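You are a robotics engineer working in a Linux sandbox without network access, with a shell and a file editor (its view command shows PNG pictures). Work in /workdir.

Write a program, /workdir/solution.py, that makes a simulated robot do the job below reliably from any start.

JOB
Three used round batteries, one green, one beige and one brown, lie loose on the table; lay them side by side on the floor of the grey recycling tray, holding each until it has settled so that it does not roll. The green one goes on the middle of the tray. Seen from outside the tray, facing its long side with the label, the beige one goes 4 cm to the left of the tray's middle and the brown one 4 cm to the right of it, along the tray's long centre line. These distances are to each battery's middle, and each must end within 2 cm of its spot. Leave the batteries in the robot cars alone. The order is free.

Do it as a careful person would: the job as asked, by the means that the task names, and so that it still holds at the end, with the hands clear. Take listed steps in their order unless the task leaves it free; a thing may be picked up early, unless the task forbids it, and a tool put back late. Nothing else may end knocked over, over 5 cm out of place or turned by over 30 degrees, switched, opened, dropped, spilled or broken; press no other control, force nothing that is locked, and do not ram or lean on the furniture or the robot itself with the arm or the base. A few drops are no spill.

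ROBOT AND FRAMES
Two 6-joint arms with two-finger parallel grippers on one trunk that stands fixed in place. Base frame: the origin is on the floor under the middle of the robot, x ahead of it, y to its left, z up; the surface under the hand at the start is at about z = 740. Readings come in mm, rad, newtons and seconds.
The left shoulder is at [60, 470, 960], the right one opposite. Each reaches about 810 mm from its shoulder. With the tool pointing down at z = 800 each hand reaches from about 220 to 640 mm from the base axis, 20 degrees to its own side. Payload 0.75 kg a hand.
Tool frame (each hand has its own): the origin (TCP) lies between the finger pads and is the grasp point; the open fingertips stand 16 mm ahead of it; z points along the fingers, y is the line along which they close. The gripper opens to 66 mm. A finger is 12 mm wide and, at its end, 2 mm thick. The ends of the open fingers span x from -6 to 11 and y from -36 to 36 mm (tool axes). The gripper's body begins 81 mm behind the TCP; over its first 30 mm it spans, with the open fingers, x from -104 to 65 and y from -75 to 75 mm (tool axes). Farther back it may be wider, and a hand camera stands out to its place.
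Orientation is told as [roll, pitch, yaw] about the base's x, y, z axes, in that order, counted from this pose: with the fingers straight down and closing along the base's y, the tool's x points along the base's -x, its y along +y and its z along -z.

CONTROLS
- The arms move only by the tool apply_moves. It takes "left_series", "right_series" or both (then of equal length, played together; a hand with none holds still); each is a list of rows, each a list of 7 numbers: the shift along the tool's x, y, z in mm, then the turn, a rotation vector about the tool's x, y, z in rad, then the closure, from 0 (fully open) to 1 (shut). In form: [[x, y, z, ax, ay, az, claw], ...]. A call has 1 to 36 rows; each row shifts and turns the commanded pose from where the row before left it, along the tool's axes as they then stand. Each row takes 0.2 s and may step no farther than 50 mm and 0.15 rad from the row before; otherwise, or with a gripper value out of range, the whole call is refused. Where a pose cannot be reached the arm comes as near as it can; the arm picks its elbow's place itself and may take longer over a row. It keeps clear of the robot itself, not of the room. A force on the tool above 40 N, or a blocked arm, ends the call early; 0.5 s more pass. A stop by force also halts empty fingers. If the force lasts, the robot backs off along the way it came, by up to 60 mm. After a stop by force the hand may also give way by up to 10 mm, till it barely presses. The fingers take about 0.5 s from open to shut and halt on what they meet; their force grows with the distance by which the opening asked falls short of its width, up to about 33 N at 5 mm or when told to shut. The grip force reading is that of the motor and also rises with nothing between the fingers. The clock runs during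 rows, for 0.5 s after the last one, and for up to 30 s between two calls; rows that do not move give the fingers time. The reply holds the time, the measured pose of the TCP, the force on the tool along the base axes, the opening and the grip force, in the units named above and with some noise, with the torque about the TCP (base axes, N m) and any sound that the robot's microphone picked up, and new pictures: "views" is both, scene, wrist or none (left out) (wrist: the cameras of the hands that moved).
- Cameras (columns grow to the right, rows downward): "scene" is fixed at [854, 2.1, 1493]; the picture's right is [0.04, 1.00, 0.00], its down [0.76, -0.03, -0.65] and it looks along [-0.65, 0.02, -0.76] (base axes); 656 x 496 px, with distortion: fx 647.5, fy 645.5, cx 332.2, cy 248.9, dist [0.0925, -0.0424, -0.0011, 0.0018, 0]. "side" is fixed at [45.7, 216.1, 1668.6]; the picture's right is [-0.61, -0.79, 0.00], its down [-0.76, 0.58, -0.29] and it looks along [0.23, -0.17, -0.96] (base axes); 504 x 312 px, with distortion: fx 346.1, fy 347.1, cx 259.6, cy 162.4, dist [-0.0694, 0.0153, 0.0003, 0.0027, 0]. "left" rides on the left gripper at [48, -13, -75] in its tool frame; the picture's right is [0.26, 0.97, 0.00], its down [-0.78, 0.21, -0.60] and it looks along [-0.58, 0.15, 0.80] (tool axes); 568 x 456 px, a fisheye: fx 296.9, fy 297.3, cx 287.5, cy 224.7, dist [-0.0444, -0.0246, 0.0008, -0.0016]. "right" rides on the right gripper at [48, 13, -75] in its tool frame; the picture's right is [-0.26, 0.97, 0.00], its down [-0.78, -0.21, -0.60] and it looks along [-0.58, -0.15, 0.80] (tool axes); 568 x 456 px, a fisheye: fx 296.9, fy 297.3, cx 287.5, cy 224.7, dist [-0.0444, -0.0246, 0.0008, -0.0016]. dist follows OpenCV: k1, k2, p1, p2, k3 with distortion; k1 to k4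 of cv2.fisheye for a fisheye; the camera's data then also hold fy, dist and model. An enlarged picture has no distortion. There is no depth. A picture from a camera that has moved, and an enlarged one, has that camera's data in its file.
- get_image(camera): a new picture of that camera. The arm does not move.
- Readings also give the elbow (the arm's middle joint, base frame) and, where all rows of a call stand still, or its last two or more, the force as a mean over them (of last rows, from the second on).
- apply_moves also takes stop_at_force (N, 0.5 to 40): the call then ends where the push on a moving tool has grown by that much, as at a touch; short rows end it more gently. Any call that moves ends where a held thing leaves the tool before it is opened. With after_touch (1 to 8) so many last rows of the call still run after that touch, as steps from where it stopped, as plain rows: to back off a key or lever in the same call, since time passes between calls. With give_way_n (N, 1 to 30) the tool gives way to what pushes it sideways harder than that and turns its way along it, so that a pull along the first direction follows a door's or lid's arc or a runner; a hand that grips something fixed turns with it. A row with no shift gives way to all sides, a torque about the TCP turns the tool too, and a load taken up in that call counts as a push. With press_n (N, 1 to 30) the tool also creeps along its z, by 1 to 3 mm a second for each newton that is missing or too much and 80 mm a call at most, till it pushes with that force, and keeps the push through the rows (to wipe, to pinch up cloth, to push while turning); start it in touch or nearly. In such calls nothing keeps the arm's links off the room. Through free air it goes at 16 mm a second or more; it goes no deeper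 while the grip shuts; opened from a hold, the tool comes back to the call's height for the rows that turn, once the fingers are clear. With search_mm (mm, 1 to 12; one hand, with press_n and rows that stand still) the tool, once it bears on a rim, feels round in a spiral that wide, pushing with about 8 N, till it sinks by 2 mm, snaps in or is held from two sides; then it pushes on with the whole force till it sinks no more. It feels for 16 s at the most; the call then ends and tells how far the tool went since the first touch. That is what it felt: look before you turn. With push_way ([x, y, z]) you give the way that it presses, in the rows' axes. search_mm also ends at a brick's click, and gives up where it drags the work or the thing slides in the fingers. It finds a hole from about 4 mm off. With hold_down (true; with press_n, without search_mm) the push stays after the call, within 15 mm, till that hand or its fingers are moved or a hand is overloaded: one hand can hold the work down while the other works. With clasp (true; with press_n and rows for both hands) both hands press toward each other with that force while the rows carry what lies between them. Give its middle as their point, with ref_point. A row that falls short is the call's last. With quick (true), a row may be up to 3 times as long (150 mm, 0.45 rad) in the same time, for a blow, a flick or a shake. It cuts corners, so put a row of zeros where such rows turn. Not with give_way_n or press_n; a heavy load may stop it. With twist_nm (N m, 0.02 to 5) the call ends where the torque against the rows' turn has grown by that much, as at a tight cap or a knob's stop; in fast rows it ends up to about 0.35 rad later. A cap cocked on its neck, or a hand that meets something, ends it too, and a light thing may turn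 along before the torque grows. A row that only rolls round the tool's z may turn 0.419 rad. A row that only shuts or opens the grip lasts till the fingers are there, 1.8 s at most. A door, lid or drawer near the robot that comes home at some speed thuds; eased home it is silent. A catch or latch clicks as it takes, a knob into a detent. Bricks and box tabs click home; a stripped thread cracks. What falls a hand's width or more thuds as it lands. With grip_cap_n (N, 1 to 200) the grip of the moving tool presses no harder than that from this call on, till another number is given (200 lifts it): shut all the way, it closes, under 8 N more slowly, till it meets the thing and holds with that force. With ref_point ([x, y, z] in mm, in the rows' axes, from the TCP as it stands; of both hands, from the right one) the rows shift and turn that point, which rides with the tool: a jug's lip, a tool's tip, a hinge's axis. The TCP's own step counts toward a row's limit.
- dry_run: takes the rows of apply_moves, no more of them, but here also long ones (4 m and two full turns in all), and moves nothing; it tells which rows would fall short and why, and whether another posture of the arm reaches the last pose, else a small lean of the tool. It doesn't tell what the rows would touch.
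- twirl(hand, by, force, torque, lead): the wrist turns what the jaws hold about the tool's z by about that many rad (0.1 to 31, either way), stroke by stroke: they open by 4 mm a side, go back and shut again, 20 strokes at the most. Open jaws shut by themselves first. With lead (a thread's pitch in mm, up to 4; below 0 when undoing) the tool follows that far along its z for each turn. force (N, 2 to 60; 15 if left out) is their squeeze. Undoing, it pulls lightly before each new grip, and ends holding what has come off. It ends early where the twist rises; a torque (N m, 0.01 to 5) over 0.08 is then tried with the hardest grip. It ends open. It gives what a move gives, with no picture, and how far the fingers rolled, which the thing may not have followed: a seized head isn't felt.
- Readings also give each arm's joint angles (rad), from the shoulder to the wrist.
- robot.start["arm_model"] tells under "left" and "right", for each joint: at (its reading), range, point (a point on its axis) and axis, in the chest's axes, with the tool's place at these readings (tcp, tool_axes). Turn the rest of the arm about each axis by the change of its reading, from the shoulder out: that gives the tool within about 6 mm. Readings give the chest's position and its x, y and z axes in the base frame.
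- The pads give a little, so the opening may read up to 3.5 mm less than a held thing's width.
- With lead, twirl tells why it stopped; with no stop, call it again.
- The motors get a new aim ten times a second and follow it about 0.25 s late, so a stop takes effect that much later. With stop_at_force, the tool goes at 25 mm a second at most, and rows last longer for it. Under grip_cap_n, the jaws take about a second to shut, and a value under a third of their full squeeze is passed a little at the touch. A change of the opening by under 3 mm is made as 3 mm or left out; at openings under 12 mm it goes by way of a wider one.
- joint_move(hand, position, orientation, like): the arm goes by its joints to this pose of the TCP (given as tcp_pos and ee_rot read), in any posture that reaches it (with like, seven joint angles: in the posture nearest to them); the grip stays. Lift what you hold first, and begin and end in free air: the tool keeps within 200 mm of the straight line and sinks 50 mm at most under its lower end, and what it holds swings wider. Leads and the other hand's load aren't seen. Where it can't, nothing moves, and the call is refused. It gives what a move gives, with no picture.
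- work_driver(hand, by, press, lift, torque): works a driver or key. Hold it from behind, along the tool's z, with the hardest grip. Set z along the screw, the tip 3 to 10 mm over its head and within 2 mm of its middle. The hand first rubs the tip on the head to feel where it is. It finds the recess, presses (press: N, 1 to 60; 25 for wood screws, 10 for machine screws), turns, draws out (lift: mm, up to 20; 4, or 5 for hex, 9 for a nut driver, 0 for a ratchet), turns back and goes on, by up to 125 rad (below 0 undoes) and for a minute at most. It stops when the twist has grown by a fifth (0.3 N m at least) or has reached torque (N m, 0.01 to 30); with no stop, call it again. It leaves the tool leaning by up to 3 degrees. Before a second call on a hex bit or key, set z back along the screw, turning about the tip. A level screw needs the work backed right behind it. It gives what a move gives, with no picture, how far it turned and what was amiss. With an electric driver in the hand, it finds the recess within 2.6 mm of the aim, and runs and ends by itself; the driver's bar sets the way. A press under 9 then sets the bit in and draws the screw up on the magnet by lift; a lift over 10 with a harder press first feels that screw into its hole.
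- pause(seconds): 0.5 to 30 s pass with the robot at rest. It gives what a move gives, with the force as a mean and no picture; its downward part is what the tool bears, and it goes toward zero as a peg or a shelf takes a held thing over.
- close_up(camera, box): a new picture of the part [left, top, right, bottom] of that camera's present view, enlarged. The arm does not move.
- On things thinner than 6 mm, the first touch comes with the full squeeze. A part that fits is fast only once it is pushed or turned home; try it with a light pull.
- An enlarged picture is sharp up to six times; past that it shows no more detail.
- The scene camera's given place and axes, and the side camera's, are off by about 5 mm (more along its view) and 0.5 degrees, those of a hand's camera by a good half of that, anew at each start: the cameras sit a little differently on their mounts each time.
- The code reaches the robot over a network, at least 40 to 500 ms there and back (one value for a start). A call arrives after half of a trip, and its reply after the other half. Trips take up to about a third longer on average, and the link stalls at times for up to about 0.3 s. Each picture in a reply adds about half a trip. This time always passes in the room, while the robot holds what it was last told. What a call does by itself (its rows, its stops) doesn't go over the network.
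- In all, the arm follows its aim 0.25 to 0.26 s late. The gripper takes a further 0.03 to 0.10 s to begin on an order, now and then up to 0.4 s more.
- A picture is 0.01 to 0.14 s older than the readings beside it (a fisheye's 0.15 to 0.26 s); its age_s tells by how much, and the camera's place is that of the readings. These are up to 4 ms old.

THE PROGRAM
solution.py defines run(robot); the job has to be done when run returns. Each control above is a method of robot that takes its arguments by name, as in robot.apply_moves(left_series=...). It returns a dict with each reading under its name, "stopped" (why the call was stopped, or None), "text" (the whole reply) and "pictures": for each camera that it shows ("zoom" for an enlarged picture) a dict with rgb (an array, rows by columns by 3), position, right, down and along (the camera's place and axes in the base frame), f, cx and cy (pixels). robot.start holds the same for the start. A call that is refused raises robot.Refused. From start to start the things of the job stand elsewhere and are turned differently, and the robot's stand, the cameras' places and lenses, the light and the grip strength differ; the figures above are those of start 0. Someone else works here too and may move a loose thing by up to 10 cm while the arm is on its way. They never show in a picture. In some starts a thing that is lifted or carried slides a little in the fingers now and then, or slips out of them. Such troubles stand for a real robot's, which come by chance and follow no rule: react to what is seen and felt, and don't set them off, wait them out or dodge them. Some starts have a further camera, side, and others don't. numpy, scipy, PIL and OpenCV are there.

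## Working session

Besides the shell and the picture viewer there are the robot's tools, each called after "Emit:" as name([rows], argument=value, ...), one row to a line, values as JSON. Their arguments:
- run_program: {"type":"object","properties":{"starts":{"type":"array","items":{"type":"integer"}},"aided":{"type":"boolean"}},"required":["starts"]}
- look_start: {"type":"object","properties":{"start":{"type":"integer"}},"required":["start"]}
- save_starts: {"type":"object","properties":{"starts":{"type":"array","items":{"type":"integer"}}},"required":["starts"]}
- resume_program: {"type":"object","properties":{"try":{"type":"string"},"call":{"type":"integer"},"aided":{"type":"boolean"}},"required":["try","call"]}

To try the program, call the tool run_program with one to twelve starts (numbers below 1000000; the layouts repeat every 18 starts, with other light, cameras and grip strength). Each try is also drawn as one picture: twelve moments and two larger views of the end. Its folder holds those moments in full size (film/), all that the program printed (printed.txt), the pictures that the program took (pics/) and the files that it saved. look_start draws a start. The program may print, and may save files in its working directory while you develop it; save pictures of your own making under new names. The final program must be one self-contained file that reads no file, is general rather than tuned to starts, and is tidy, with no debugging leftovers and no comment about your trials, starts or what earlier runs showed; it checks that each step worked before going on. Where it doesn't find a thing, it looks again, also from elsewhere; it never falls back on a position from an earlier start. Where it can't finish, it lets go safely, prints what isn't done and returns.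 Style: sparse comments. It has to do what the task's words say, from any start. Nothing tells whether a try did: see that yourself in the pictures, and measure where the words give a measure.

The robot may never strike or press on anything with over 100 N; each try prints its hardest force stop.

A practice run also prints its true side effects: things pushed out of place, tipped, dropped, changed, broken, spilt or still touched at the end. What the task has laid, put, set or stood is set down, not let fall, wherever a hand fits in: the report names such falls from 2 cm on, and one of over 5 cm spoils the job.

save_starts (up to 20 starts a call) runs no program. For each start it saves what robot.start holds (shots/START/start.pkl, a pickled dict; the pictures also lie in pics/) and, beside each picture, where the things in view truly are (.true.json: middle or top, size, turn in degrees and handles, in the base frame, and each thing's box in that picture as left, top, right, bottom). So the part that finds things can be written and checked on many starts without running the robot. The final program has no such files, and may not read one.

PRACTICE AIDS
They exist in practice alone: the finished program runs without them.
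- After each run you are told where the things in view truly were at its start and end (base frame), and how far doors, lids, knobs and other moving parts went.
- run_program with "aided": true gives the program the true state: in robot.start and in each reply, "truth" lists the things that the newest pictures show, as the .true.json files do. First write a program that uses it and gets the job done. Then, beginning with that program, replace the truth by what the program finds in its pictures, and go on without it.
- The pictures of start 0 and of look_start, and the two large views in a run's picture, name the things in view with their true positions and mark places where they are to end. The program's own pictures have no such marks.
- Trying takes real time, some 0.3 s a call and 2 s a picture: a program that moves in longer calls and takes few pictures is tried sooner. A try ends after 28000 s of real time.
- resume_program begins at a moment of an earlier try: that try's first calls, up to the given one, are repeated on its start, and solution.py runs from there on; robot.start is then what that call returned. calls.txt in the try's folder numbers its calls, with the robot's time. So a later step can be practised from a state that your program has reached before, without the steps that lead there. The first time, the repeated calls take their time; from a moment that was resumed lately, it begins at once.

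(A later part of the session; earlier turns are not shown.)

```bash
cd /workdir && wc -l src/*.py && cat src/head.py src/motion.py
```

```text
   52 src/debug.py
   65 src/exp1.py
   22 src/exp2.py
   17 src/exp3.py
   24 src/exp4.py
   44 src/head.py
  424 src/job.py
  248 src/motion.py
  174 src/motion_old.py
   32 src/stage.py
  265 src/vision.py
 1367 total
"""Lay the green, beige and brown batteries side by side in the grey recycling tray."""
import copy
import functools
import itertools
import re
from collections import defaultdict, namedtuple

import cv2
import numpy as np
from numpy.linalg import norm
from scipy.ndimage import map_coordinates, shift
from scipy.spatial.transform import Rotation

UP = np.array([0.0, 0.0, 1.0])
TABLE = 740.0
WORK_AREA = (150, 700), (-600, 600)
TRAY_LENGTH, TRAY_WIDTH, TRAY_HEIGHT = 150.0, 110.0, 22.0
CELL_LENGTH, CELL_RADIUS = 50.0, 7.0
CELL_HEIGHT = TABLE + CELL_RADIUS + 2  # between lying on the table and on the tray's floor
SPOTS = {"green": 0.0, "brown": 40.0, "beige": -40.0}  # to the right, seen facing the label
NAMES = ("tray", *SPOTS)
TOLERANCE = 12.0
EASY = 6.0  # the cost above which other ways to move a battery are weighed

GRASP_AHEAD = 9.0
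FULL_OPENING = 66.0
REACH = 592.0  # shoulder to wrist
TRUNK = 181.0  # x of the beam that carries the arms
PITCHES = np.radians(np.arange(-30, 31, 3))
ROLLS = np.radians(np.arange(-21, 22, 3))
HIGH, HOVER, CARRY, LOW, NEAR = 125.0, 75.0, 40.0, 30.0, 15.0

Thing = namedtuple("Thing", "place heading score error", defaults=(1.0, (0.0, 0.0, 0.0)))
Plan = namedtuple("Plan", "cost arm name grip pitch pick put relay")
Grip = namedtuple("Grip", "cost skew shift opening")

# By skew against the battery: cost, shift along and across it, and opening.
# A grip askew or by the ends only serves to fetch a battery from a tight place.
GRIPS = {
    0.0: [(0, 0, 0, 34), (0.7, 0, 0, 27)] + [(2, along, across, 28) for along in (-12, 0, 12) for across in (-3, 3)],
    np.pi / 2: [(6 + abs(across) / 8, 0, across, 63) for across in (0, -4, 4)],
    **{np.pi / 2 + skew: [(9, 0, across, 66) for across in (-2, 2)] for skew in (-0.25, 0.25)},
    **{skew: [(10, 0, 0, 34 + 22 * abs(skew))] for skew in (-0.9, -0.45, 0.45, 0.9)},
}
# ---------------------------------------------------------------- arms

def unit(angle):
    return np.array([np.cos(angle), np.sin(angle), 0.0])


def level(vector):
    return unit(np.arctan2(vector[1], vector[0]))


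def wrap(angle, period=2 * np.pi):
    return (angle + period / 2) % period - period / 2


def turn(vector):
    return cv2.Rodrigues(np.asarray(vector, float))[0]


def turn_vector(matrix):
    return Rotation.from_matrix(matrix).as_rotvec()


def hand_axes(heading, pitch=0.0, roll=0.0):
    """Tool axes for a battery along `heading`, tipped about the closing line and about the battery."""
    return turn(UP * heading) @ turn([roll, 0, 0]) @ turn([0, pitch, 0]) @ np.diag([-1.0, 1, -1])


def split_axes(axes):
    """The lean (a level rotation vector) and the heading that make up these tool axes."""
    way = np.cross(-UP, axes[:, 2])
    lean = way * np.arctan2(norm(way), -axes[2, 2]) / max(norm(way), 1e-9)
    ahead = turn(-lean) @ -axes[:, 0]
    return lean, np.arctan2(ahead[1], ahead[0])


class Setback(Exception):
    """A step did not work out; the job looks again and carries on."""


class Arm:
    """One arm. Its poses are those of the grasp point, where a held battery's middle lies."""

    JOINTS = [0, 1, 3, 4, 5, 6]

    def __init__(self, robot, side):
        self.robot, self.side = robot, side
        self.sign = 1 if side == "left" else -1
        model = robot.start["arm_model"][side]
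        chest = np.array(robot.start["chest position"], float)
        self.zero, self.points, self.pins = (np.array(model[key], float)[self.JOINTS] for key in ("at", "point", "axis"))
        self.points += chest
        self.pins /= norm(self.pins, axis=1, keepdims=True)
        self.tool = Rotation.from_matrix(np.array(model["tool_axes"]).T).as_matrix()
        self.tip = chest + model["tcp"] + GRASP_AHEAD * self.tool[:, 2]
        self.shoulder = self.points[1]
        self.forearm = norm(self.tip - self.points[4])
        self.read(robot.start)
        self.command = self.aim = (self.place, self.axes)
        self.opening = FULL_OPENING
        self.sag = 0.0
        self.in_step = False

    def read(self, reply):
        self.axes = Rotation.from_euler("xyz", reply[self.side + "_ee_rot"]).as_matrix() @ hand_axes(0)
        self.place = reply[self.side + "_tcp_pos"] + GRASP_AHEAD * self.axes[:, 2]
        self.gap = reply[self.side + "_finger_gap"]
        self.push = reply.get(self.side + "_mean force", reply[self.side + "_force"])[2]
        self.joints = np.array(reply[self.side + "_joint angles"])[self.JOINTS]
        short = max(map(float, re.findall(r"short by ([\d.]+) mm", reply["text"])), default=0)
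        if reply["stopped"] or short > 2:
            self.command = self.aim = (self.place, self.axes)
            self.in_step = False
            raise Setback(f"the {self.side} arm was stopped: {reply['stopped'] or 'it fell short'}")
        if short:
            self.in_step = False

    def forward(self, joints):
        spin, offset, points, pins = np.eye(3), np.zeros(3), [], []
        for point, pin, angle in zip(self.points, self.pins, joints - self.zero):
            points.append(spin @ point + offset)
            pins.append(spin @ pin)
            step = turn(pins[-1] * angle)
            spin, offset = step @ spin, step @ (offset - points[-1]) + points[-1]
        place = spin @ self.tip + offset
        return place, spin @ self.tool, np.vstack([np.cross(pins, place - points).T, np.transpose(pins)])

    def inverse(self, place, axes, joints):
        for _ in range(60):
            at, at_axes, jacobian = self.forward(joints)
            miss = np.r_[place - at, turn_vector(axes @ at_axes.T)]
            if norm(miss[:3]) < 0.02 and norm(miss[3:]) < 1e-4:
                return joints
            step = np.linalg.lstsq(jacobian, miss, rcond=None)[0]
            joints = joints + step * min(1, 0.3 / abs(step).max())
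        raise Setback(f"a pose is out of the {self.side} arm's reach")

    def dead_band(self, place):
        """How far each joint's command has to lead it, against friction and weight, to turn it down and up."""
        lever = norm((place - self.shoulder)[:2])
        return np.array([[-2.5, -0.083 * lever, -17, -2.5, -4, -4], [2.5, -2, 1, 2.5, 5, 4]]) / 1000

    def bearing(self, place):
        return np.arctan2(*(place - self.shoulder)[1::-1])

    def stretch(self, place, axes):
        return norm(place - self.forearm * axes[:, 2] - self.shoulder)

    def wrist_turn(self, place, axes):
        return wrap(split_axes(axes)[1] - self.bearing(place))

    def strains(self, place, heading, margin=0.0):
        """The cost of holding a battery that lies here, for each pitch, way round and roll."""
        pitch, yaw, roll = np.meshgrid(PITCHES, [heading, heading + np.pi], ROLLS, indexing="ij")
        ahead, aside = -np.sin(pitch), np.sin(roll) * np.cos(pitch)
        pointing = np.stack([ahead * np.cos(yaw) - aside * np.sin(yaw), ahead * np.sin(yaw) + aside * np.cos(yaw),
                             -np.cos(roll) * np.cos(pitch)], axis=-1)
        reach = REACH - norm(place - self.forearm * pointing - self.shoulder, axis=-1)
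        lean, along, across = -pointing[..., 0], abs(np.cos(yaw) * np.cos(pitch)), abs(np.sin(yaw) * np.cos(roll))
        fingers, body = 50 * lean - 19 * along - 55 * across, 140 * lean - 62 - 11 * across
        trunk = place[0] + np.minimum(fingers, body) - TRUNK
        wrist = abs(wrap(yaw - self.bearing(place)))
        cost = ((roll / 0.11) ** 2 + (pitch / 0.28) ** 2 + (wrist / 2.2) ** 4
                + (np.maximum(47 - reach, 0) / 18) ** 2 + (np.maximum(20 - trunk, 0) / 12) ** 2)
        return np.where((np.minimum(reach, trunk) >= margin) & (wrist < 2.7), cost, np.inf)

    def holds(self, thing, margin=0.0, stay=False):
        """For each pitch, the least cost of holding a battery that lies so, and the heading and roll for it."""
        costs = self.strains(thing.place, thing.heading, margin)
        if stay:
            costs[:, int(unit(thing.heading) @ self.aim[1][:, 0] < 0)] += 3
        flips, rolls = np.divmod(costs.reshape(len(PITCHES), -1).argmin(axis=1), len(ROLLS))
        return costs.min(axis=(1, 2)), thing.heading + np.pi * flips, ROLLS[rolls]

    def within_reach(self, place, axes):
        return place - max(self.stretch(place, axes) - REACH, 0) * unit(self.bearing(place)), axes

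    def above(self, place, axes, height):
        """A pose over a place: first straight up, then back along the fingers."""
        return self.within_reach(place + (min(height, LOW) + self.sag) * UP - max(height - LOW, 0) * axes[:, 2], axes)

    def line(self, start, end, shares):
        """Poses along a straight line, turning the way that the wrist allows."""
        leans = [split_axes(axes)[0] for _, axes in (start, end)]
        headings = [self.bearing(place) + self.wrist_turn(place, axes) for place, axes in (start, end)]
        return [(start[0] + s * (end[0] - start[0]),
                 turn(leans[0] + s * (leans[1] - leans[0])) @ hand_axes(headings[0] + s * (headings[1] - headings[0])))
                for s in shares]

    def rows(self, poses, longest=48.0, widest=0.145):
        rows, (place, axes) = [], self.command
        tcp = place - GRASP_AHEAD * axes[:, 2]
        for place, new_axes in poses:
            new_tcp = place - GRASP_AHEAD * new_axes[:, 2]
            slide, spin = axes.T @ (new_tcp - tcp), turn_vector(axes.T @ new_axes)
            parts = int(max(norm(slide) / longest, norm(spin) / widest)) + 1
            for part in range(parts):
                step = np.r_[turn(-spin * part / parts) @ slide / parts, spin / parts, 1 - self.opening / FULL_OPENING]
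                rows.append(step.tolist())
            tcp, axes = new_tcp, new_axes
        return rows

    def can_follow(self, poses):
        path = [pose for leg in zip([self.command] + poses, poses) for pose in self.line(*leg, (0.33, 0.67, 1))]
        reply = self.robot.dry_run(**{self.side + "_series": self.rows(path, np.inf, np.inf)})
        return "short" not in reply["text"]

    def play(self, poses):
        rows = self.rows(poses)
        for first in range(0, len(rows), 36):
            self.read(self.robot.apply_moves(**{self.side + "_series": rows[first:first + 36]}))
        self.command = poses[-1]

    def synchronise(self):
        """Rows are steps from the commanded pose, which is unknown at the start and after a stop."""
        pose = (self.place, self.axes)
        self.read(self.robot.joint_move(
            hand=self.side, position=(self.place - GRASP_AHEAD * self.axes[:, 2]).tolist(),
            orientation=Rotation.from_matrix(self.axes @ hand_axes(0)).as_euler("xyz").tolist(),
            like=np.insert(self.joints, 2, 0).tolist()))
        self.command = self.aim = pose
        self.in_step = True

    def move(self, place, axes=None, step=30.0, start=None):
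        """Go straight to a pose, leading each joint through its dead band."""
        end = (np.array(place, float), self.aim[1] if axes is None else axes)
        start = start or (self.place, self.axes)
        swing = abs(self.wrist_turn(*end) + self.bearing(end[0]) - self.wrist_turn(*start) - self.bearing(start[0]))
        count = int(max(norm(end[0] - start[0]) / step, swing / 0.12, norm(turn_vector(end[1] @ start[1].T)) / 0.1)) + 1
        shares = np.arange(1, count + 1) / count
        if count > 2:
            shares = np.r_[0.4 / count, shares[:-1], 1 - 0.3 / count, 1]
        joints = self.inverse(*start, self.joints)
        lead = self.inverse(*self.command, joints) - joints
        poses = []
        for pose in self.line(start, end, shares):
            ahead = self.inverse(*pose, joints)
            lead = np.clip(lead + 12 * (ahead - joints), *self.dead_band(pose[0]))
            joints = ahead
            poses.append(self.forward(joints + lead)[:2])
        self.play(poses + poses[-1:] * 2)
        self.aim = end

    def rise(self, height):
        missing = CELL_HEIGHT + self.sag + height - self.place[2]
        if missing > 5:
            self.move(*self.above(self.place - self.sag * UP, self.aim[1], missing), step=12)

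    def park(self):
        home = np.array([330.0, self.sign * 430, TABLE + 190])
        if norm(self.place - home) > 20:
            self.rise(HOVER)
            self.opening = FULL_OPENING
            self.move(home, hand_axes(-self.sign * 1.0), step=40)
        self.sag = 0.0

    def holding(self):
        return self.opening == 0 and self.gap > 4

    def grip(self, opening, wait=3, rise=0.0):
        self.opening = opening
        self.play([(self.command[0] + rise * UP, self.command[1])] * wait)

    def feel_down(self):
        """Sink in small steps till the hand meets a surface and stays there."""
        pushes, stalls = [self.push], 0
        while stalls == 0 or (self.push < min(pushes[-4:]) + 3.5 and stalls < 7):
            if self.aim[0][2] < CELL_HEIGHT - 30:
                raise Setback("the hand met no surface")
            height = self.place[2]
            self.move(self.aim[0] - 2 * UP, start=self.aim)
            stalls = stalls + 1 if height - self.place[2] < 1 else 0
            pushes += [self.push] * (stalls == 0)

    def ease_off(self):
        """Draw the shoulder up till the hand just stirs, so that moving fingers drag nothing along."""
        height, joints = self.place[2], self.inverse(self.place, self.axes, self.joints)
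        lead = self.dead_band(self.place).mean(axis=0)
        for _ in range(16):
            self.play([self.forward(joints + lead)[:2]] * 3)
            if self.place[2] > height + 0.5:
                break
            lead[1] -= 0.003
        self.aim = (self.place, self.aim[1])

    def note_surface(self):
        """With the fingertips on a surface, learn how far the hand hangs below its reading."""
        tips = self.place[2] + 7 * self.axes[2, 2] - abs(self.axes[2, :2]) @ [6, self.gap / 2 + 3]
        self.sag = tips + CELL_RADIUS - CELL_HEIGHT
```

```bash
cd /workdir && cat src/job.py
```

```text
# ---------------------------------------------------------------- the job

def agree(one, other, distance=45.0, angle=0.4):
    return norm((one.place - other.place)[:2]) < distance and abs(wrap(one.heading - other.heading, np.pi)) < angle


def offset(thing, places):
    """How far places lie from a thing's middle, along it and across it."""
    return ((places - thing.place) @ turn(UP * thing.heading))[..., :2]


def spot(tray, name):
    return Thing(np.r_[(tray.place + SPOTS[name] * unit(tray.heading))[:2], CELL_HEIGHT], tray.heading + np.pi / 2)


def turned(thing, angle):
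    return thing._replace(heading=thing.heading + angle)


def handle(cell, grip):
    return Thing(cell.place + grip.shift, cell.heading + grip.skew)


def plan_move(arm, name, cell, grip, goal, margin=0.0, stay=False):
    """Both ends share their pitch, so that the battery is level at either."""
    ends = arm.holds(handle(cell, grip), margin, stay), arm.holds(goal, margin)
    costs = ends[0][0] + ends[1][0] + grip.cost
    pitch = costs.argmin()
    pick, put = (hand_axes(headings[pitch], PITCHES[pitch], rolls[pitch]) for _, headings, rolls in ends)
    return Plan(costs[pitch], arm, name, grip, pitch, pick, put, None)


class Job:
    def __init__(self, robot):
        self.robot = robot
        self.arms = {side: Arm(robot, side) for side in ("left", "right")}
        self.cameras = [camera for camera in robot.start["pictures"] if camera not in self.arms]
        self.known = {}
        self.stale = {name: [] for name in NAMES}
        self.laid = set()
        self.label_read = False
        self.origin = None
        self.misses = []
        self.searches = 0
        self.overview = []

    # -------- looking

    def look(self, camera):
        return View(self.robot.get_image(camera=camera)["pictures"][camera], self.arms.get(camera))

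    def forget(self, name):
        self.known.pop(name, None)
        self.laid.discard(name)
        if name == "tray":
            self.laid.clear()
            self.label_read = False

    def take_in(self, views, names):
        """Take over new sightings of things that are unknown or no longer where they were."""
        for name in names:
            old = self.known.get(name)
            seen = [view.tray(old) for view in views] if name == "tray" else sum((view.cells[name] for view in views), [])
            seen = [thing for thing in seen if thing and (not old or agree(old, thing, 150, np.pi))]
            if old and any(agree(old, thing) for thing in seen):
                continue
            seen = [thing for thing in seen if not any(agree(thing, stale) for stale in self.stale[name])]
            if seen:
                self.forget(name)
                self.known[name] = max(seen, key=lambda thing: thing.score)
                self.stale[name].append(self.known[name])

    def survey(self):
        self.overview = [self.look(camera) for camera in self.cameras]
        self.take_in(self.overview, NAMES)

    def search(self):
        """Sweep the table with the hands' cameras till something that is missing turns up."""
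        missing = [name for name in NAMES if name not in self.known]
        for distance, angle in ((470, 0.95), (450, 0.4), (300, 0.7), (330, 0.0)):
            for arm in self.arms.values():
                way = -arm.sign * angle
                arm.move(arm.shoulder * [1, 1, 0] + distance * unit(way) + (TABLE + 160) * UP, hand_axes(way))
                self.take_in([self.look(camera) for camera in (arm.side, *self.cameras)], missing)
                arm.park()
                if any(name in self.known for name in missing):
                    return
        self.searches += 1
        for name in missing:
            self.stale[name].clear()

    def sight_tray(self, view):
        """Follow the tray in a close view."""
        tray = view.tray(self.known["tray"], anywhere=False)
        if tray:
            if not agree(tray, self.known["tray"]):
                self.forget("tray")
            self.known["tray"] = tray
        return tray

    def label_poses(self):
        """Poses from which a hand's camera faces a long wall, the best for each wall first."""
        tray, options = self.known["tray"], {1: [], -1: []}
        for arm, side, pitch, skew in itertools.product(self.arms.values(), options, (0.3, 0.15, 0), (0, 0.35, -0.35)):
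            out = tray.heading + side * np.pi / 2
            pose = tray.place + (90 - 75 * pitch) * unit(out) + 68 * UP, hand_axes(out + np.pi + skew, -pitch)
            if arm.stretch(*pose) < REACH - 10 and abs(arm.wrist_turn(*pose)) < 2.7:
                options[side].append((abs(skew) - 4 * pitch + arm.stretch(*pose) / 1000, arm, pose))
        ranked = [(cost + 2 * rank, arm, pose) for poses in options.values()
                  for rank, (cost, arm, pose) in enumerate(sorted(poses, key=lambda option: option[0]))]
        ranked.sort(key=lambda option: option[0])
        return itertools.islice(((arm, pose) for _, arm, pose in ranked if arm.can_follow([pose])), 4)

    def read_label(self):
        """Turn the tray's heading so that it points to the right for someone facing the label."""
        old = self.known["tray"]
        trays = [(view, view.tray(old)) for view in self.overview]
        vote = sum(view.label_vote(tray) for view, tray in trays if tray and agree(tray, old))
        for arm, pose in self.label_poses() if abs(vote) < 0.8 else ():
            arm.move(*pose)
            view = self.look(arm.side)
            arm.park()
            tray = view.tray(old, anywhere=False)
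            if tray and not agree(tray, old, 70, 0.6):
                self.known["tray"] = tray
                raise Setback("the tray is not where it was seen")
            vote += view.label_vote(tray) if tray else 0
            if abs(vote) >= 0.8:
                break
        if abs(vote) < 0.4:
            self.forget("tray")
            raise Setback("the tray's label could not be made out")
        self.known["tray"] = turned(old, np.pi * (vote < 0))
        self.label_read = True

    def glance(self, arm):
        """The batteries near the hand; over the tray, also note which of them are on their spots."""
        view, tray = self.look(arm.side), None
        if norm((arm.place - self.known["tray"].place)[:2]) < 110 and arm.place[2] > CELL_HEIGHT + CARRY + 10:
            tray = self.sight_tray(view)
        found = (view.corrected(tray.error) if tray else view).cells
        cells = {name: max(seen, key=lambda cell: cell.score) for name, seen in found.items() if seen}
        for name, cell in cells.items():
            if tray and self.label_read and norm(offset(tray, cell.place)) < 90:
                self.known[name] = cell
                self.laid.discard(name)
                if agree(cell, spot(tray, name), TOLERANCE):
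                    self.laid.add(name)
        return cells

    def watch(self, arm, name):
        """A battery as the hand's camera shows it once it lies still, or None."""
        last = self.glance(arm).get(name)
        for _ in range(8):
            self.robot.pause(seconds=0.6)
            cell = self.glance(arm).get(name)
            if not cell and not last:
                return None
            if cell and last and agree(cell, last, 1.2, 0.06):
                self.known[name] = cell
                return cell
            last = cell
        self.laid.discard(name)
        raise Setback(f"the {name} battery does not lie still")

    # -------- planning

    def blocked(self, name):
        goal = spot(self.known["tray"], name)
        others = [self.known[other] for other in SPOTS if other != name and other in self.known]
        return any((abs(offset(goal, cell.place + end * unit(cell.heading))) < [34, 22]).all()
                   for cell in others for end in (-22, -11, 0, 11, 22))

    def finger_room(self, name, grip):
        """How far the space between the open fingers' backs keeps from the tray's walls and the other batteries."""
        cell, tray, half = self.known[name], self.known["tray"], grip.opening / 2 + 6
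        place, heading = handle(cell, grip)[:2]
        points = place + np.array([[x, y, 0] for x in (-7, 7) for y in np.linspace(-half, half, 15)]) @ turn(UP * heading).T

        def outside(thing, length, width, places=points):
            return (abs(offset(thing, places)) - [length / 2, width / 2]).max(axis=-1)

        walls = tray, TRAY_LENGTH - 3, TRAY_WIDTH - 3
        others = [self.known[other] for other in SPOTS if other != name and other in self.known]
        return np.min([outside(*walls) * np.sign(outside(*walls, cell.place)) - 1.5]
                      + [outside(other, CELL_LENGTH, 2 * CELL_RADIUS) for other in others])

    def grip_for(self, name, skew=0.0):
        """The grip with this skew that has most room and has failed least on the battery where it lies."""
        cell, grips = self.known[name], []
        missed = [grip for where, grip in self.misses if grip.skew == skew and agree(where, cell, 20)]
        for cost, along, across, opening in GRIPS[skew]:
            grip = Grip(cost, skew, turn(UP * cell.heading) @ [along, across, 0], opening)
            cost += sum(10 if norm(grip.shift - other.shift) < 2.5 else 4 for other in missed)
            grips.append(grip._replace(cost=cost + (max(5 - self.finger_room(name, grip), 0) / 2) ** 2))
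        return min(grips, key=lambda grip: grip.cost)

    def plan_relay(self, name, onward):
        """A move to free table; with `onward`, to where an arm can take the battery on to its spot."""
        cell, tray, pitch = self.known[name], self.known["tray"], 3
        points = grid(*WORK_AREA, TABLE, pitch)
        own = (abs(offset(cell, points)) < [38, 24]).all(axis=2)
        clear_of_tray = (abs(offset(tray, points)) > [TRAY_LENGTH / 2, TRAY_WIDTH / 2]).any(axis=2)
        free = [np.pad((view.bare(points, pitch) | own) & clear_of_tray, 1).astype(np.uint8) for view in self.overview]
        room = pitch * np.max([cv2.distanceTransform(mask, cv2.DIST_L2, 5)[1:-1, 1:-1] for mask in free], axis=0)
        grips = {skew: self.grip_for(name, skew) for skew in GRIPS}
        sources = [(arm, skew, arm.holds(handle(cell, grip), 5)[0] + grip.cost)
                   for arm in self.arms.values() for skew, grip in grips.items()]
        goals = [(arm, arm.holds(spot(tray, name), 8)[0]) for arm in self.arms.values()]
        options = defaultdict(list)
        for index in 4 * np.argwhere(room[::4, ::4] > 32):
            place = np.r_[points[tuple(index)][:2], CELL_HEIGHT]
            if onward and max(norm(place - arm.shoulder) for arm in self.arms.values()) > REACH + 130:
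                continue
            for heading in np.arange(6) * np.pi / 6:
                ends = index + np.outer([1, -1], unit(heading)[:2]) * CELL_LENGTH / 2 / pitch
                spare = min(room[tuple(index)] - 20, map_coordinates(room, ends.T, order=1).min() - CELL_RADIUS)
                if spare < 12:
                    continue
                here = {arm: arm.strains(place, heading, 10).min(axis=(1, 2)) for arm in self.arms.values()}
                cost = (max(36 - spare, 0) / 8) ** 2 + norm(place - cell.place) / 200 + 4
                cost += min((here[arm] + costs).min() for arm, costs in goals) if onward else 0
                for arm, skew, costs in sources:
                    options[arm, skew].append((cost + (here[arm] + costs).min(), Thing(place, heading)))
        for (arm, skew), relays in options.items():
            cost, relay = min(relays, key=lambda option: option[0])
            yield plan_move(arm, name, cell, grips[skew], relay)._replace(cost=cost, relay=relay)

    def choose(self):
        """The easiest move that brings a battery nearer its spot, or None."""
        todo = [name for name in SPOTS if name in self.known and name not in self.laid]
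        ready = [name for name in todo if not self.blocked(name)]
        plans = [plan_move(arm, name, self.known[name], self.grip_for(name), spot(self.known["tray"], name), 8)
                 for name in ready for arm in self.arms.values()]
        if min((plan.cost for plan in plans), default=np.inf) > EASY:
            inside = [name for name in todo if norm(offset(self.known["tray"], self.known[name].place)) < 80]
            plans += [plan for name in ready or inside for plan in self.plan_relay(name, bool(ready))]
        for plan in sorted(plans, key=lambda plan: plan.cost):
            if np.isfinite(plan.cost):
                start, end, arm = self.known[plan.name].place + plan.grip.shift, self.goal(plan).place, plan.arm
                if arm.can_follow([arm.above(start, plan.pick, HOVER), (start - 8 * UP, plan.pick),
                                   (start + CARRY * UP, plan.pick), (end + CARRY * UP, plan.put), (end - 4 * UP, plan.put)]):
                    return plan
        return None

    def goal(self, plan):
        return plan.relay or spot(self.known["tray"], plan.name)

    # -------- handling

    def line_up(self, plan):
        """Bring the open fingers over the battery by the hand's camera; None if it is already on its spot."""
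        arm, name, height = plan.arm, plan.name, HOVER
        for _ in range(9):
            aim, grip = self.known[name], plan.grip
            arm.move(*arm.above(aim.place + grip.shift, plan.pick, height), step=30 if height > LOW else 15)
            cell = self.watch(arm, name)
            if name in self.laid:
                return None
            if not cell:
                if height == HIGH:
                    self.forget(name)
                    raise Setback(f"the {name} battery is not where it was seen")
                height = HOVER if height == LOW else HIGH
                arm.rise(CARRY)
                arm.opening = FULL_OPENING
                continue
            if height > LOW:
                grip = self.grip_for(name, grip.skew)
            elif agree(cell, aim, 6, 0.08) and (abs(offset(cell, arm.place - grip.shift)) < [5, 2.5]).all():
                return plan
            cramped = grip.cost > plan.grip.cost + 5
            plan = plan_move(arm, name, cell, grip, self.goal(plan), stay=True)._replace(relay=plan.relay)
            if cramped or plan.cost >= (np.inf if agree(cell, aim) else EASY):
                raise Setback(f"the {name} battery needs another approach")
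            if agree(cell, aim, 25, 0.3) and norm(turn_vector(plan.pick @ arm.axes.T)) < 0.4 and height < HIGH:
                height, arm.opening = LOW, grip.opening
            else:
                height = HOVER
                arm.rise(HOVER)
        raise Setback(f"the hand could not be lined up with the {name} battery")

    def straddle(self, arm, name, grip):
        """Bring the fingertips down on both sides of the battery."""
        cell = self.known[name]
        for _ in range(3):
            arm.move(*arm.above(cell.place + grip.shift, arm.aim[1], NEAR), step=8)
            arm.feel_down()
            arm.ease_off()
            arm.note_surface()
            seen = self.glance(arm).get(name, cell)
            if arm.sag > 19 or not agree(seen, cell, 25, 0.25):
                break
            cell = self.known[name] = seen
            if (abs(offset(cell, arm.place)) < [10 + norm(grip.shift), 6.5]).all():
                return cell
            arm.move(arm.place + LOW * UP, step=8)
        raise Setback(f"the fingers did not come down on both sides of the {name} battery")

    def pick(self, plan):
        """Lift the battery, and tell how far its middle lies from the fingers along the tool's x."""
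        arm, name, grip = plan.arm, plan.name, plan.grip
        self.misses.append((self.known[name], grip))
        cell = self.straddle(arm, name, grip)
        self.origin = name, cell, arm.place - arm.sag * UP, arm.aim[1]
        arm.grip(0, 5)
        for _ in range(3):
            if arm.gap > 2 * CELL_RADIUS + 2:
                arm.move(arm.place + 1.5 * UP)
        if not 2 * CELL_RADIUS - 4 < arm.gap < (CELL_LENGTH if grip.skew else 2 * CELL_RADIUS) + 2:
            arm.grip(grip.opening)
            raise Setback(f"the fingers did not close on the {name} battery")
        self.misses.pop()
        del self.known[name]
        self.stale[name] = [other for view in self.overview for other in view.cells[name] if not agree(other, cell, angle=np.pi)]
        inset = (cell.place - arm.place) @ level(arm.axes[:, 0])
        arm.move(arm.place + CARRY * UP, step=10)
        return inset

    def carry(self, plan, inset):
        """Bring the battery over its goal, following the tray by the hand's camera."""
        arm, height = plan.arm, CARRY
        for attempt in range(6):
            goal = self.goal(plan)
            costs, headings, rolls = arm.holds(goal, stay=attempt > 0)
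            if not np.isfinite(costs[plan.pitch]):
                raise Setback(f"the {plan.name} battery's spot needs another grip")
            axes = hand_axes(headings[plan.pitch], PITCHES[plan.pitch], rolls[plan.pitch])
            aside = inset * level(axes[:, 0])
            arm.move(*arm.within_reach(goal.place - aside + (height + arm.sag) * UP, axes), step=24)
            if not arm.holding():
                raise Setback(f"the {plan.name} battery slipped out")
            if plan.relay:
                return goal.place - aside, axes
            if not self.sight_tray(self.look(arm.side)):
                self.take_in([self.look(camera) for camera in self.cameras], ["tray"])
                height = min(height + 15, HOVER + 10)
            elif agree(self.goal(plan), goal, 6, 0.06):
                return self.goal(plan).place - aside, axes
        raise Setback("the tray could not be made out from above")

    def set_down(self, arm, place, axes, highest=14.0):
        arm.move(*arm.above(place, axes, NEAR + 3), step=8)
        arm.feel_down()
        if arm.place[2] > CELL_HEIGHT + max(arm.sag, 0) + highest:
            raise Setback("something is under the battery")
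        self.robot.pause(seconds=1.0)
        arm.ease_off()
        # The fingers stay close on both sides till the battery has come to rest.
        width = arm.gap
        arm.grip(width + 6, 8)
        arm.grip(width + 13, 4, rise=10 * abs(axes[2, 1]))
        arm.move(arm.place - 20 * axes[:, 2], step=5)
        arm.rise(CARRY + 5)
        arm.opening = FULL_OPENING

    def transfer(self, plan):
        plan = self.line_up(plan)
        if plan:
            place, axes = self.carry(plan, self.pick(plan))
            self.set_down(plan.arm, place, axes)
            self.known[plan.name] = self.goal(plan)
            plan.arm.move(*plan.arm.above(place, axes, HOVER + 15))
            self.watch(plan.arm, plan.name)

    def clear_hands(self, highest=14.0):
        """Put back what a hand still holds and take both hands out of the way."""
        for arm in self.arms.values():
            if not arm.in_step:
                if "tray" in self.known and norm(arm.place - self.known["tray"].place) < 150:
                    self.laid.clear()
                if arm.place[2] < CELL_HEIGHT + LOW:
                    arm.play([(arm.place + LOW * share * UP, arm.axes) for share in (0.3, 0.6, 1, 1)])
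                arm.synchronise()
            if arm.holding():
                name, cell, place, axes = self.origin
                arm.rise(CARRY)
                arm.move(place + (CARRY + arm.sag) * UP, axes, step=24)
                self.set_down(arm, place, axes, highest)
                self.known[name] = cell
            arm.park()

    def advance(self):
        """One round of looking and acting. False when there is nothing more to do."""
        self.clear_hands()
        self.survey()
        if len(self.laid) == len(SPOTS):
            return False
        if len(self.known) < len(NAMES) and self.searches < 2:
            self.search()
            return True
        if "tray" not in self.known:
            return False
        if not self.label_read:
            self.read_label()
        plan = self.choose()
        if plan:
            self.transfer(plan)
            return True
        out_of_reach = [name for name in SPOTS if name in self.known and name not in self.laid]
        for name in out_of_reach:
            self.forget(name)
        return bool(out_of_reach)


def run(robot):
    job = Job(robot)
    job.take_in([View(robot.start["pictures"][camera]) for camera in job.cameras], NAMES)
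    for _ in range(30):
        try:
            if not job.advance():
                break
        except (Setback, robot.Refused) as setback:
            print(f"Setback: {setback}")
    for _ in range(2):
        try:
            job.clear_hands(highest=np.inf)
            break
        except (Setback, robot.Refused) as setback:
            print(f"Setback: {setback}")
    undone = [name for name in SPOTS if name not in job.laid]
    print(f"Not done: not seen on its spot in the tray: {', '.join(undone)}." if undone else "All three batteries are laid.")
```

```bash
cd /workdir && cat src/vision.py
```

```text
# ---------------------------------------------------------------- pictures

# Hue (degrees), hue tolerance, and least and greatest saturation of each sleeve against the table.
SLEEVES = {"green": (-145, 30, 0.2, 2.0), "brown": (-36, 19, 0.1, 0.62), "beige": (-86, 26, 0.065, 0.34)}
# Cross-sections of a finger: tool z, least and greatest x, thickness.
FINGER = [(17, -6, 6, 3), (-35, -14, 17, 18), (-35, -14, 20, 26), (-68, -14, 26, 34)]


def grid(x_range, y_range, z, pitch):
    x, y = np.meshgrid(np.arange(*x_range, pitch), np.arange(*y_range, pitch), indexing="ij")
    return np.dstack([x, y, np.full_like(x, z)]).astype(float)


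def blur(image, sigma):
    return cv2.GaussianBlur(image.astype(np.float32), (0, 0), sigma)


def disc(radius):
    return cv2.getStructuringElement(cv2.MORPH_ELLIPSE, (2 * radius + 1,) * 2)


class View:
    """A picture with its camera; `arm` is given for a hand's camera."""

    def __init__(self, picture, arm=None):
        self.lens, self.arm = picture, arm
        self.origin = np.array(picture["position"], float)
        self.axes = np.array([picture[key] for key in ("right", "down", "along")], float)
        self.pivot = self.origin
        self.rgb = blur(picture["rgb"], 0.7)
        self.clear = np.ones(self.rgb.shape[:2], np.float32)
        if arm is not None:
            self.hide_fingers(arm)
            self.origin, self.pivot = self.origin - arm.sag * UP, arm.place - arm.sag * UP
        colours, clear = self.sample(grid(*WORK_AREA, TABLE, 6))
        colours = colours[clear] if clear.sum() > 50 else self.rgb.reshape(-1, 3)
        bright = colours[:, 1] >= 0.75 * np.percentile(colours[:, 1], 90)
        self.white = np.maximum(np.median(colours[bright], axis=0), 20)
        unclipped = bright & (colours.max(axis=1) < 250)
        if unclipped.sum() > 30:
            self.white = self.white[1] * np.median((colours[unclipped] + 1) / (colours[unclipped, 1:2] + 1), axis=0)

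    def hide_fingers(self, arm):
        hidden = np.zeros(self.clear.shape, np.uint8)
        for side, part in itertools.product((1, -1), (FINGER[:2], FINGER[2:])):
            corners = [[x, side * (arm.gap / 2 + y), z - GRASP_AHEAD]
                       for z, back, front, thick in part for x in (back, front) for y in (0, thick)]
            pixels = self.project(arm.place + np.array(corners) @ arm.axes.T)[0]
            cv2.fillConvexPoly(hidden, cv2.convexHull(pixels.astype(np.int32)), 1)
        dark = self.rgb.max(axis=2) < 0.45 * np.percentile(self.rgb.max(axis=2), 90)
        hidden = cv2.erode(hidden, disc(14)) | (cv2.dilate(hidden, disc(14)) & dark)
        self.clear = 1 - cv2.dilate(hidden, disc(2)).astype(np.float32)

    def corrected(self, error):
        """This view with its camera leant about the base's x and y and raised."""
        view, spin = copy.copy(self), turn([*error[:2], 0])
        view.origin = self.pivot + spin @ (self.origin - self.pivot) + error[2] * UP
        view.axes = self.axes @ spin.T
        return view

    def project(self, points):
        x, y, z = np.moveaxis((points - self.origin) @ self.axes.T, -1, 0)
        k = np.r_[self.lens["dist"], 0] if self.lens.get("dist") is not None else np.zeros(5)
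        radius = np.hypot(x, y) + 1e-9
        angle = np.arctan2(radius, z)
        if self.lens.get("model") == "fisheye":
            scale = angle * np.polyval([k[3], k[2], k[1], k[0], 1], angle ** 2) / radius
            x, y, ahead = x * scale, y * scale, angle < 1.03
        else:
            x, y, ahead = x / np.maximum(z, 1), y / np.maximum(z, 1), angle < 0.85
            r2 = x * x + y * y
            scale = np.polyval([k[4], k[1], k[0], 1], r2)
            x, y = (x * scale + 2 * k[2] * x * y + k[3] * (r2 + 2 * x * x),
                    y * scale + 2 * k[3] * x * y + k[2] * (r2 + 2 * y * y))
        pixels = [self.lens["f"] * x + self.lens["cx"], self.lens.get("fy", self.lens["f"]) * y + self.lens["cy"]]
        return np.clip(np.stack(pixels, -1), -5000, 5000).astype(np.float32), ahead

    def sample(self, points):
        """Colours at a 2-D array of points, and which of them the camera can see."""
        pixels, ahead = self.project(points)
        clear = cv2.remap(self.clear, pixels, None, cv2.INTER_LINEAR) > 0.99
        return cv2.remap(self.rgb, pixels, None, cv2.INTER_LINEAR, borderMode=cv2.BORDER_REPLICATE), clear & ahead

    def tones(self, points, sigma=1.0):
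        """Brightness and colour (red and blue against green) relative to the table's."""
        colours, clear = self.sample(points)
        logs = blur(np.log(colours / self.white + 0.03), sigma)
        return np.exp(logs[..., 1]) - 0.03, logs[..., 0] - logs[..., 1], logs[..., 2] - logs[..., 1], clear

    def grain(self, place):
        """Millimetres to a pixel at this place."""
        return norm(place - self.origin) / self.lens["f"]

    def cells(self):
        """The matches for a loose battery of each colour."""
        points = grid(*WORK_AREA, CELL_HEIGHT, 1)
        light, red, blue, clear = self.tones(points, 1.2)
        saturation, hue = np.hypot(red, blue), np.degrees(np.arctan2(blue, red))
        plain = (saturation < 0.1) & (light > 0.3)
        found = {name: [] for name in SLEEVES}
        for name, (own_hue, spread, least, most) in SLEEVES.items():
            lit = light > 0.45 if name == "beige" else light > 0.09
            mask = (abs(wrap(hue - own_hue, 360)) < spread) & (saturation > least) & lit & clear
            mask = cv2.morphologyEx(mask.astype(np.uint8), cv2.MORPH_CLOSE, disc(3))
            count, labels, boxes, _ = cv2.connectedComponentsWithStats(cv2.morphologyEx(mask, cv2.MORPH_OPEN, disc(1)))
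            for label in range(1, count):
                left, top, wide, high, area = boxes[label]
                if not 200 < area < 2200 or min(top, left, len(mask) - top - high, len(mask.T) - left - wide) < 15:
                    continue
                box = np.s_[top - 15:top + high + 15, left - 15:left + wide + 15]
                blob = (labels[box] == label).astype(np.uint8)
                if np.median(saturation[box][blob > 0]) > most:
                    continue
                # Print leaves notches in a sleeve's colour.
                cv2.fillConvexPoly(blob, cv2.convexHull(cv2.findNonZero(blob)), 1)
                ring = (cv2.dilate(blob, disc(12)) > cv2.dilate(blob, disc(5))) & clear[box]
                edge = cv2.dilate(blob, disc(3)) > blob
                cell = self.measure_cell(points[box][blob > 0])
                alone = np.clip((plain[box][ring].sum() / max(ring.sum(), 1) - 0.2) / 0.6, 0, 1)
                score = cell.score * alone * clear[box][edge].mean() ** 2 * min(area / blob.sum() / 0.7, 1) ** 2
                if self.arm is not None:
                    score *= np.clip((320 - norm((cell.place - self.pivot)[:2])) / 120, 0, 1)
                if score > 0.3:
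                    found[name].append(cell._replace(score=score))
        return found

    def measure_cell(self, points):
        place = points.mean(axis=0)
        spread, ways = np.linalg.eigh(np.cov(points[:, :2].T))
        width, length = np.sqrt(12 * spread)
        heading = np.arctan2(ways[1, 1], ways[0, 1])
        sight = self.origin - place
        along, across = sight[:2] @ turn(UP * heading)[:2, :2] / sight[2]
        # From aslant the far end's arc bulges out and the sleeve looks wider.
        bulge = 0.8 * CELL_RADIUS * along
        place = place + bulge / 2 * unit(heading)
        misfit = np.log([length / (CELL_LENGTH + abs(bulge)), width / (2 * CELL_RADIUS * np.hypot(1, across))])
        slack = 1 + 0.2 * self.grain(place) + 0.003 * norm(sight[:2]) * (self.arm is not None)
        doubt = np.diag([0.13, 0.23]) ** 2 * slack ** 2 + (12 / sight[2]) ** 2
        filled = min(len(points) / (0.92 * width * length), 1)
        return Thing(place, heading, np.exp(-0.5 * misfit @ np.linalg.solve(doubt, misfit)) * filled ** 3)

    def tray(self, guess=None, anywhere=True):
        """The grey tray; its heading is the one nearest the guess, up to half a turn."""
        starts = []
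        if guess is not None:
            starts += [guess] + [Thing(guess.place + 40 * unit(guess.heading + way), guess.heading)
                                 for way in np.arange(4) * np.pi / 2]
        if anywhere:
            starts += [Thing(place, way) for place in self.grey_patches() for way in np.arange(4) * np.pi / 4]
        rough = sorted((self.fit_tray(start, stages=(7,)) for start in starts), key=lambda fit: -fit.score)
        tray = max((self.fit_tray(fit) for fit in rough[:3]), key=lambda fit: fit.score, default=None)
        if tray is None or tray.score < 0.58:
            return None
        near = 0 if guess is None else guess.heading
        return tray._replace(heading=near + wrap(tray.heading - near, np.pi))

    def grey_patches(self):
        """Places that are grey and have table on two opposite sides."""
        points = grid(*WORK_AREA, TABLE + TRAY_HEIGHT / 2, 4)
        light, red, blue, clear = self.tones(points, 0.5)
        neutral = clear & (np.hypot(red + 0.02, blue - 0.02) < 0.07)
        grey, table = blur(neutral & (light > 0.33) & (light < 0.76), 8), blur(neutral & (light > 0.76), 6)
        shifts = [24 * unit(angle)[:2] for angle in np.arange(6) * np.pi / 6]
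        flanked = np.mean([shift(table, way, order=0) * shift(table, -way, order=0) for way in shifts], axis=0)
        match = grey ** 2 * (flanked + 0.05 * blur(table, 22))
        for _ in range(3):
            at = np.unravel_index(match.argmax(), match.shape)
            if match[at] > 0.002:
                yield np.r_[points[at][:2], TABLE]
            match[norm(points - points[at], axis=2) < 70] = 0

    def draw_tray(self, rays, fit, soft, beyond=False):
        """The brightness that a tray would give these rays, and how far they pass outside it."""
        view = self.corrected(fit[3:6])
        frame = turn(UP * fit[2])
        origin, sights = (view.origin - [*fit[:2], TABLE]) @ frame, rays @ view.axes @ frame
        slopes = sights[..., :2] / np.minimum(sights[..., 2:], -1e-3)

        def outside(height):
            past = abs(origin[:2] + slopes * (height - origin[2])) - [TRAY_LENGTH / 2 - 9, TRAY_WIDTH / 2 - 9]
            x, y = past[..., 0], past[..., 1]
            return np.hypot(np.maximum(x, 0), np.maximum(y, 0)) + np.minimum(np.maximum(x, y), 0) - 8

        def paint(below, distance, shade):
            return below + (shade - below) * (0.5 - 0.5 * np.tanh(distance / soft))

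        rim, base, floor = outside(TRAY_HEIGHT), outside(0), outside(2) + 2
        body = np.minimum(np.minimum(rim, base), outside(TRAY_HEIGHT / 2))
        ground = np.where(beyond, 0.4, 1 - 0.52 * np.exp(-np.maximum(base, 0) / 12))
        light = paint(paint(ground, body, 0.39), rim, 0.55)
        inner = paint(0.32, floor, 0.63 - 0.22 * np.exp(np.minimum(floor, 0) / 10))
        return paint(light, rim + 2, inner), body

    def fit_tray(self, guess, stages=(7, 3, 1.5)):
        """Fit the tray's place and heading together with the camera's error and the light's level and slope."""
        doubt = np.r_[[0.001, 0.001, 2] if self.arm is None else [0.05, 0.05, 4], 0.3, [0.03 if self.arm is None else 0.1] * 2]
        prior = np.r_[1e-3, 1e-3, 1, doubt ** -2]
        fit = np.r_[guess.place[:2], guess.heading, np.zeros(6)]
        nudges = np.diag([0.3, 0.3, 0.003, 0.001, 0.001, 0.3, 0.01, 0.01, 0.01])
        for pitch in stages:
            view = self.corrected(fit[3:6])
            window = grid((-110, 111), (-90, 91), TRAY_HEIGHT / 2, pitch) @ turn(UP * fit[2]).T
            points = window + [*fit[:2], TABLE]
            light, red, blue, clear = view.tones(points, 0.6)
            usable = clear & (np.hypot(red + 0.015, blue - 0.015) < 0.085) & (light > 0.17)
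            rays = (points - view.origin) @ view.axes.T
            soft = np.hypot(0.8 * pitch, self.grain(guess.place))
            # The tray may overhang the table's near edge.
            table = points[usable & (light > 0.62) & (self.draw_tray(rays, fit, soft)[1] > 0), 0]
            beyond = points[..., 0] < (np.percentile(table, 0.5) if table.size else 0)

            def misses(fit, sharpen=0.7 if pitch < 2 else 0.0):
                drawn = self.draw_tray(rays, fit, soft, beyond)[0] * np.exp(fit[6] + window[..., :2] @ fit[7:] / 100)
                miss = usable * (np.minimum(drawn, 255 / self.white[1]) - light) / 0.08
                # Edges count for more than soft shadows.
                return miss[usable] - sharpen * blur(miss, 4)[usable] / blur(usable, 4)[usable]

            for _ in range(8):
                miss = misses(fit)
                slopes = np.array([(misses(fit + nudge) - miss) / nudge.sum() for nudge in nudges])
                weighted = slopes / (1 + miss ** 2 / pitch) ** 2 * (pitch / 12) ** 2
                step = np.linalg.solve(weighted @ slopes.T + np.diag(prior), weighted @ miss + prior * np.r_[0, 0, 0, fit[3:]])
                fit = fit - step * min(1.3, 2 * pitch / (norm(step[:2]) + 1e-9))
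        body = self.draw_tray(rays, fit, soft)[1]
        match = np.zeros(light.shape)
        match[usable] = np.exp(-0.5 * (misses(fit, 0) / 1.3) ** 2)
        tray, border = clear & (body < 0), clear & (body > 0) & (body < 20)
        shown = min(tray.sum() / (body < 0).sum() / 0.45, 1) if tray.any() else 0
        inside = match[tray].sum() / max((tray & usable).sum(), 0.75 * tray.sum(), 1)
        around = match[border & ~beyond].sum() / max((border & ~beyond).sum(), 0.75 * border.sum(), 1)
        score = shown * inside * min(around / 0.6, 1) * np.exp(-np.maximum(abs(fit[3:] / doubt) - 3, 0).sum())
        return Thing(np.r_[fit[:2], TABLE], fit[2], score, fit[3:6])

    def wall(self, tray, side):
        """How much brighter a long wall's middle is than its ends, and how many pixels high it shows."""
        view, along, out = self.corrected(tray.error), unit(tray.heading), unit(tray.heading + side * np.pi / 2)
        middle = tray.place + out * TRAY_WIDTH / 2 + UP * TRAY_HEIGHT / 2
        sight = (view.origin - middle) / norm(view.origin - middle)
        height = TRAY_HEIGHT * sight @ out
        across = np.cross(sight, along) / norm(np.cross(sight, along))
        rows, columns = np.mgrid[-5:5.1:0.5, -50:51]
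        light, red, blue, clear = view.tones(middle + rows[..., None] * across + columns[..., None] * along, 1.5)
        parts = np.s_[:, :19], np.s_[:, 30:71], np.s_[:, -19:]
        usable = clear & (np.hypot(red, blue) < 0.12) & (light > 0.15)
        shown = np.min([usable[part].mean(axis=1) for part in parts], axis=0) > 0.4
        if height < 2 or shown.mean() < 0.6:
            return 0.0, 0.0
        left, centre, right = (np.average(light[part][shown], 1, usable[part][shown]) for part in parts)
        return (centre / np.maximum(left, right)).max() - 1, height / self.grain(middle)

    def label_vote(self, tray):
        """Up to 1 where the label is to the right of the tray's heading, down to -1 where it is to the left."""
        vote = 0.0
        for side in (1, -1):
            contrast, pixels = self.wall(tray, side)
            vote -= side * np.clip((contrast - 0.14) / 0.1, -1, 1) * np.clip((pixels - 3) / 6, 0, 1)
        return vote

    def bare(self, points, pitch):
        """Where a grid of points shows bare table."""
        light, red, blue, clear = self.tones(points, 1.5 / pitch)
        around = cv2.morphologyEx(light * clear, cv2.MORPH_CLOSE, disc(int(40 / pitch)))
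        return clear & (light > np.maximum(0.8 * around, 0.68)) & (np.hypot(red, blue) < 0.07)
```

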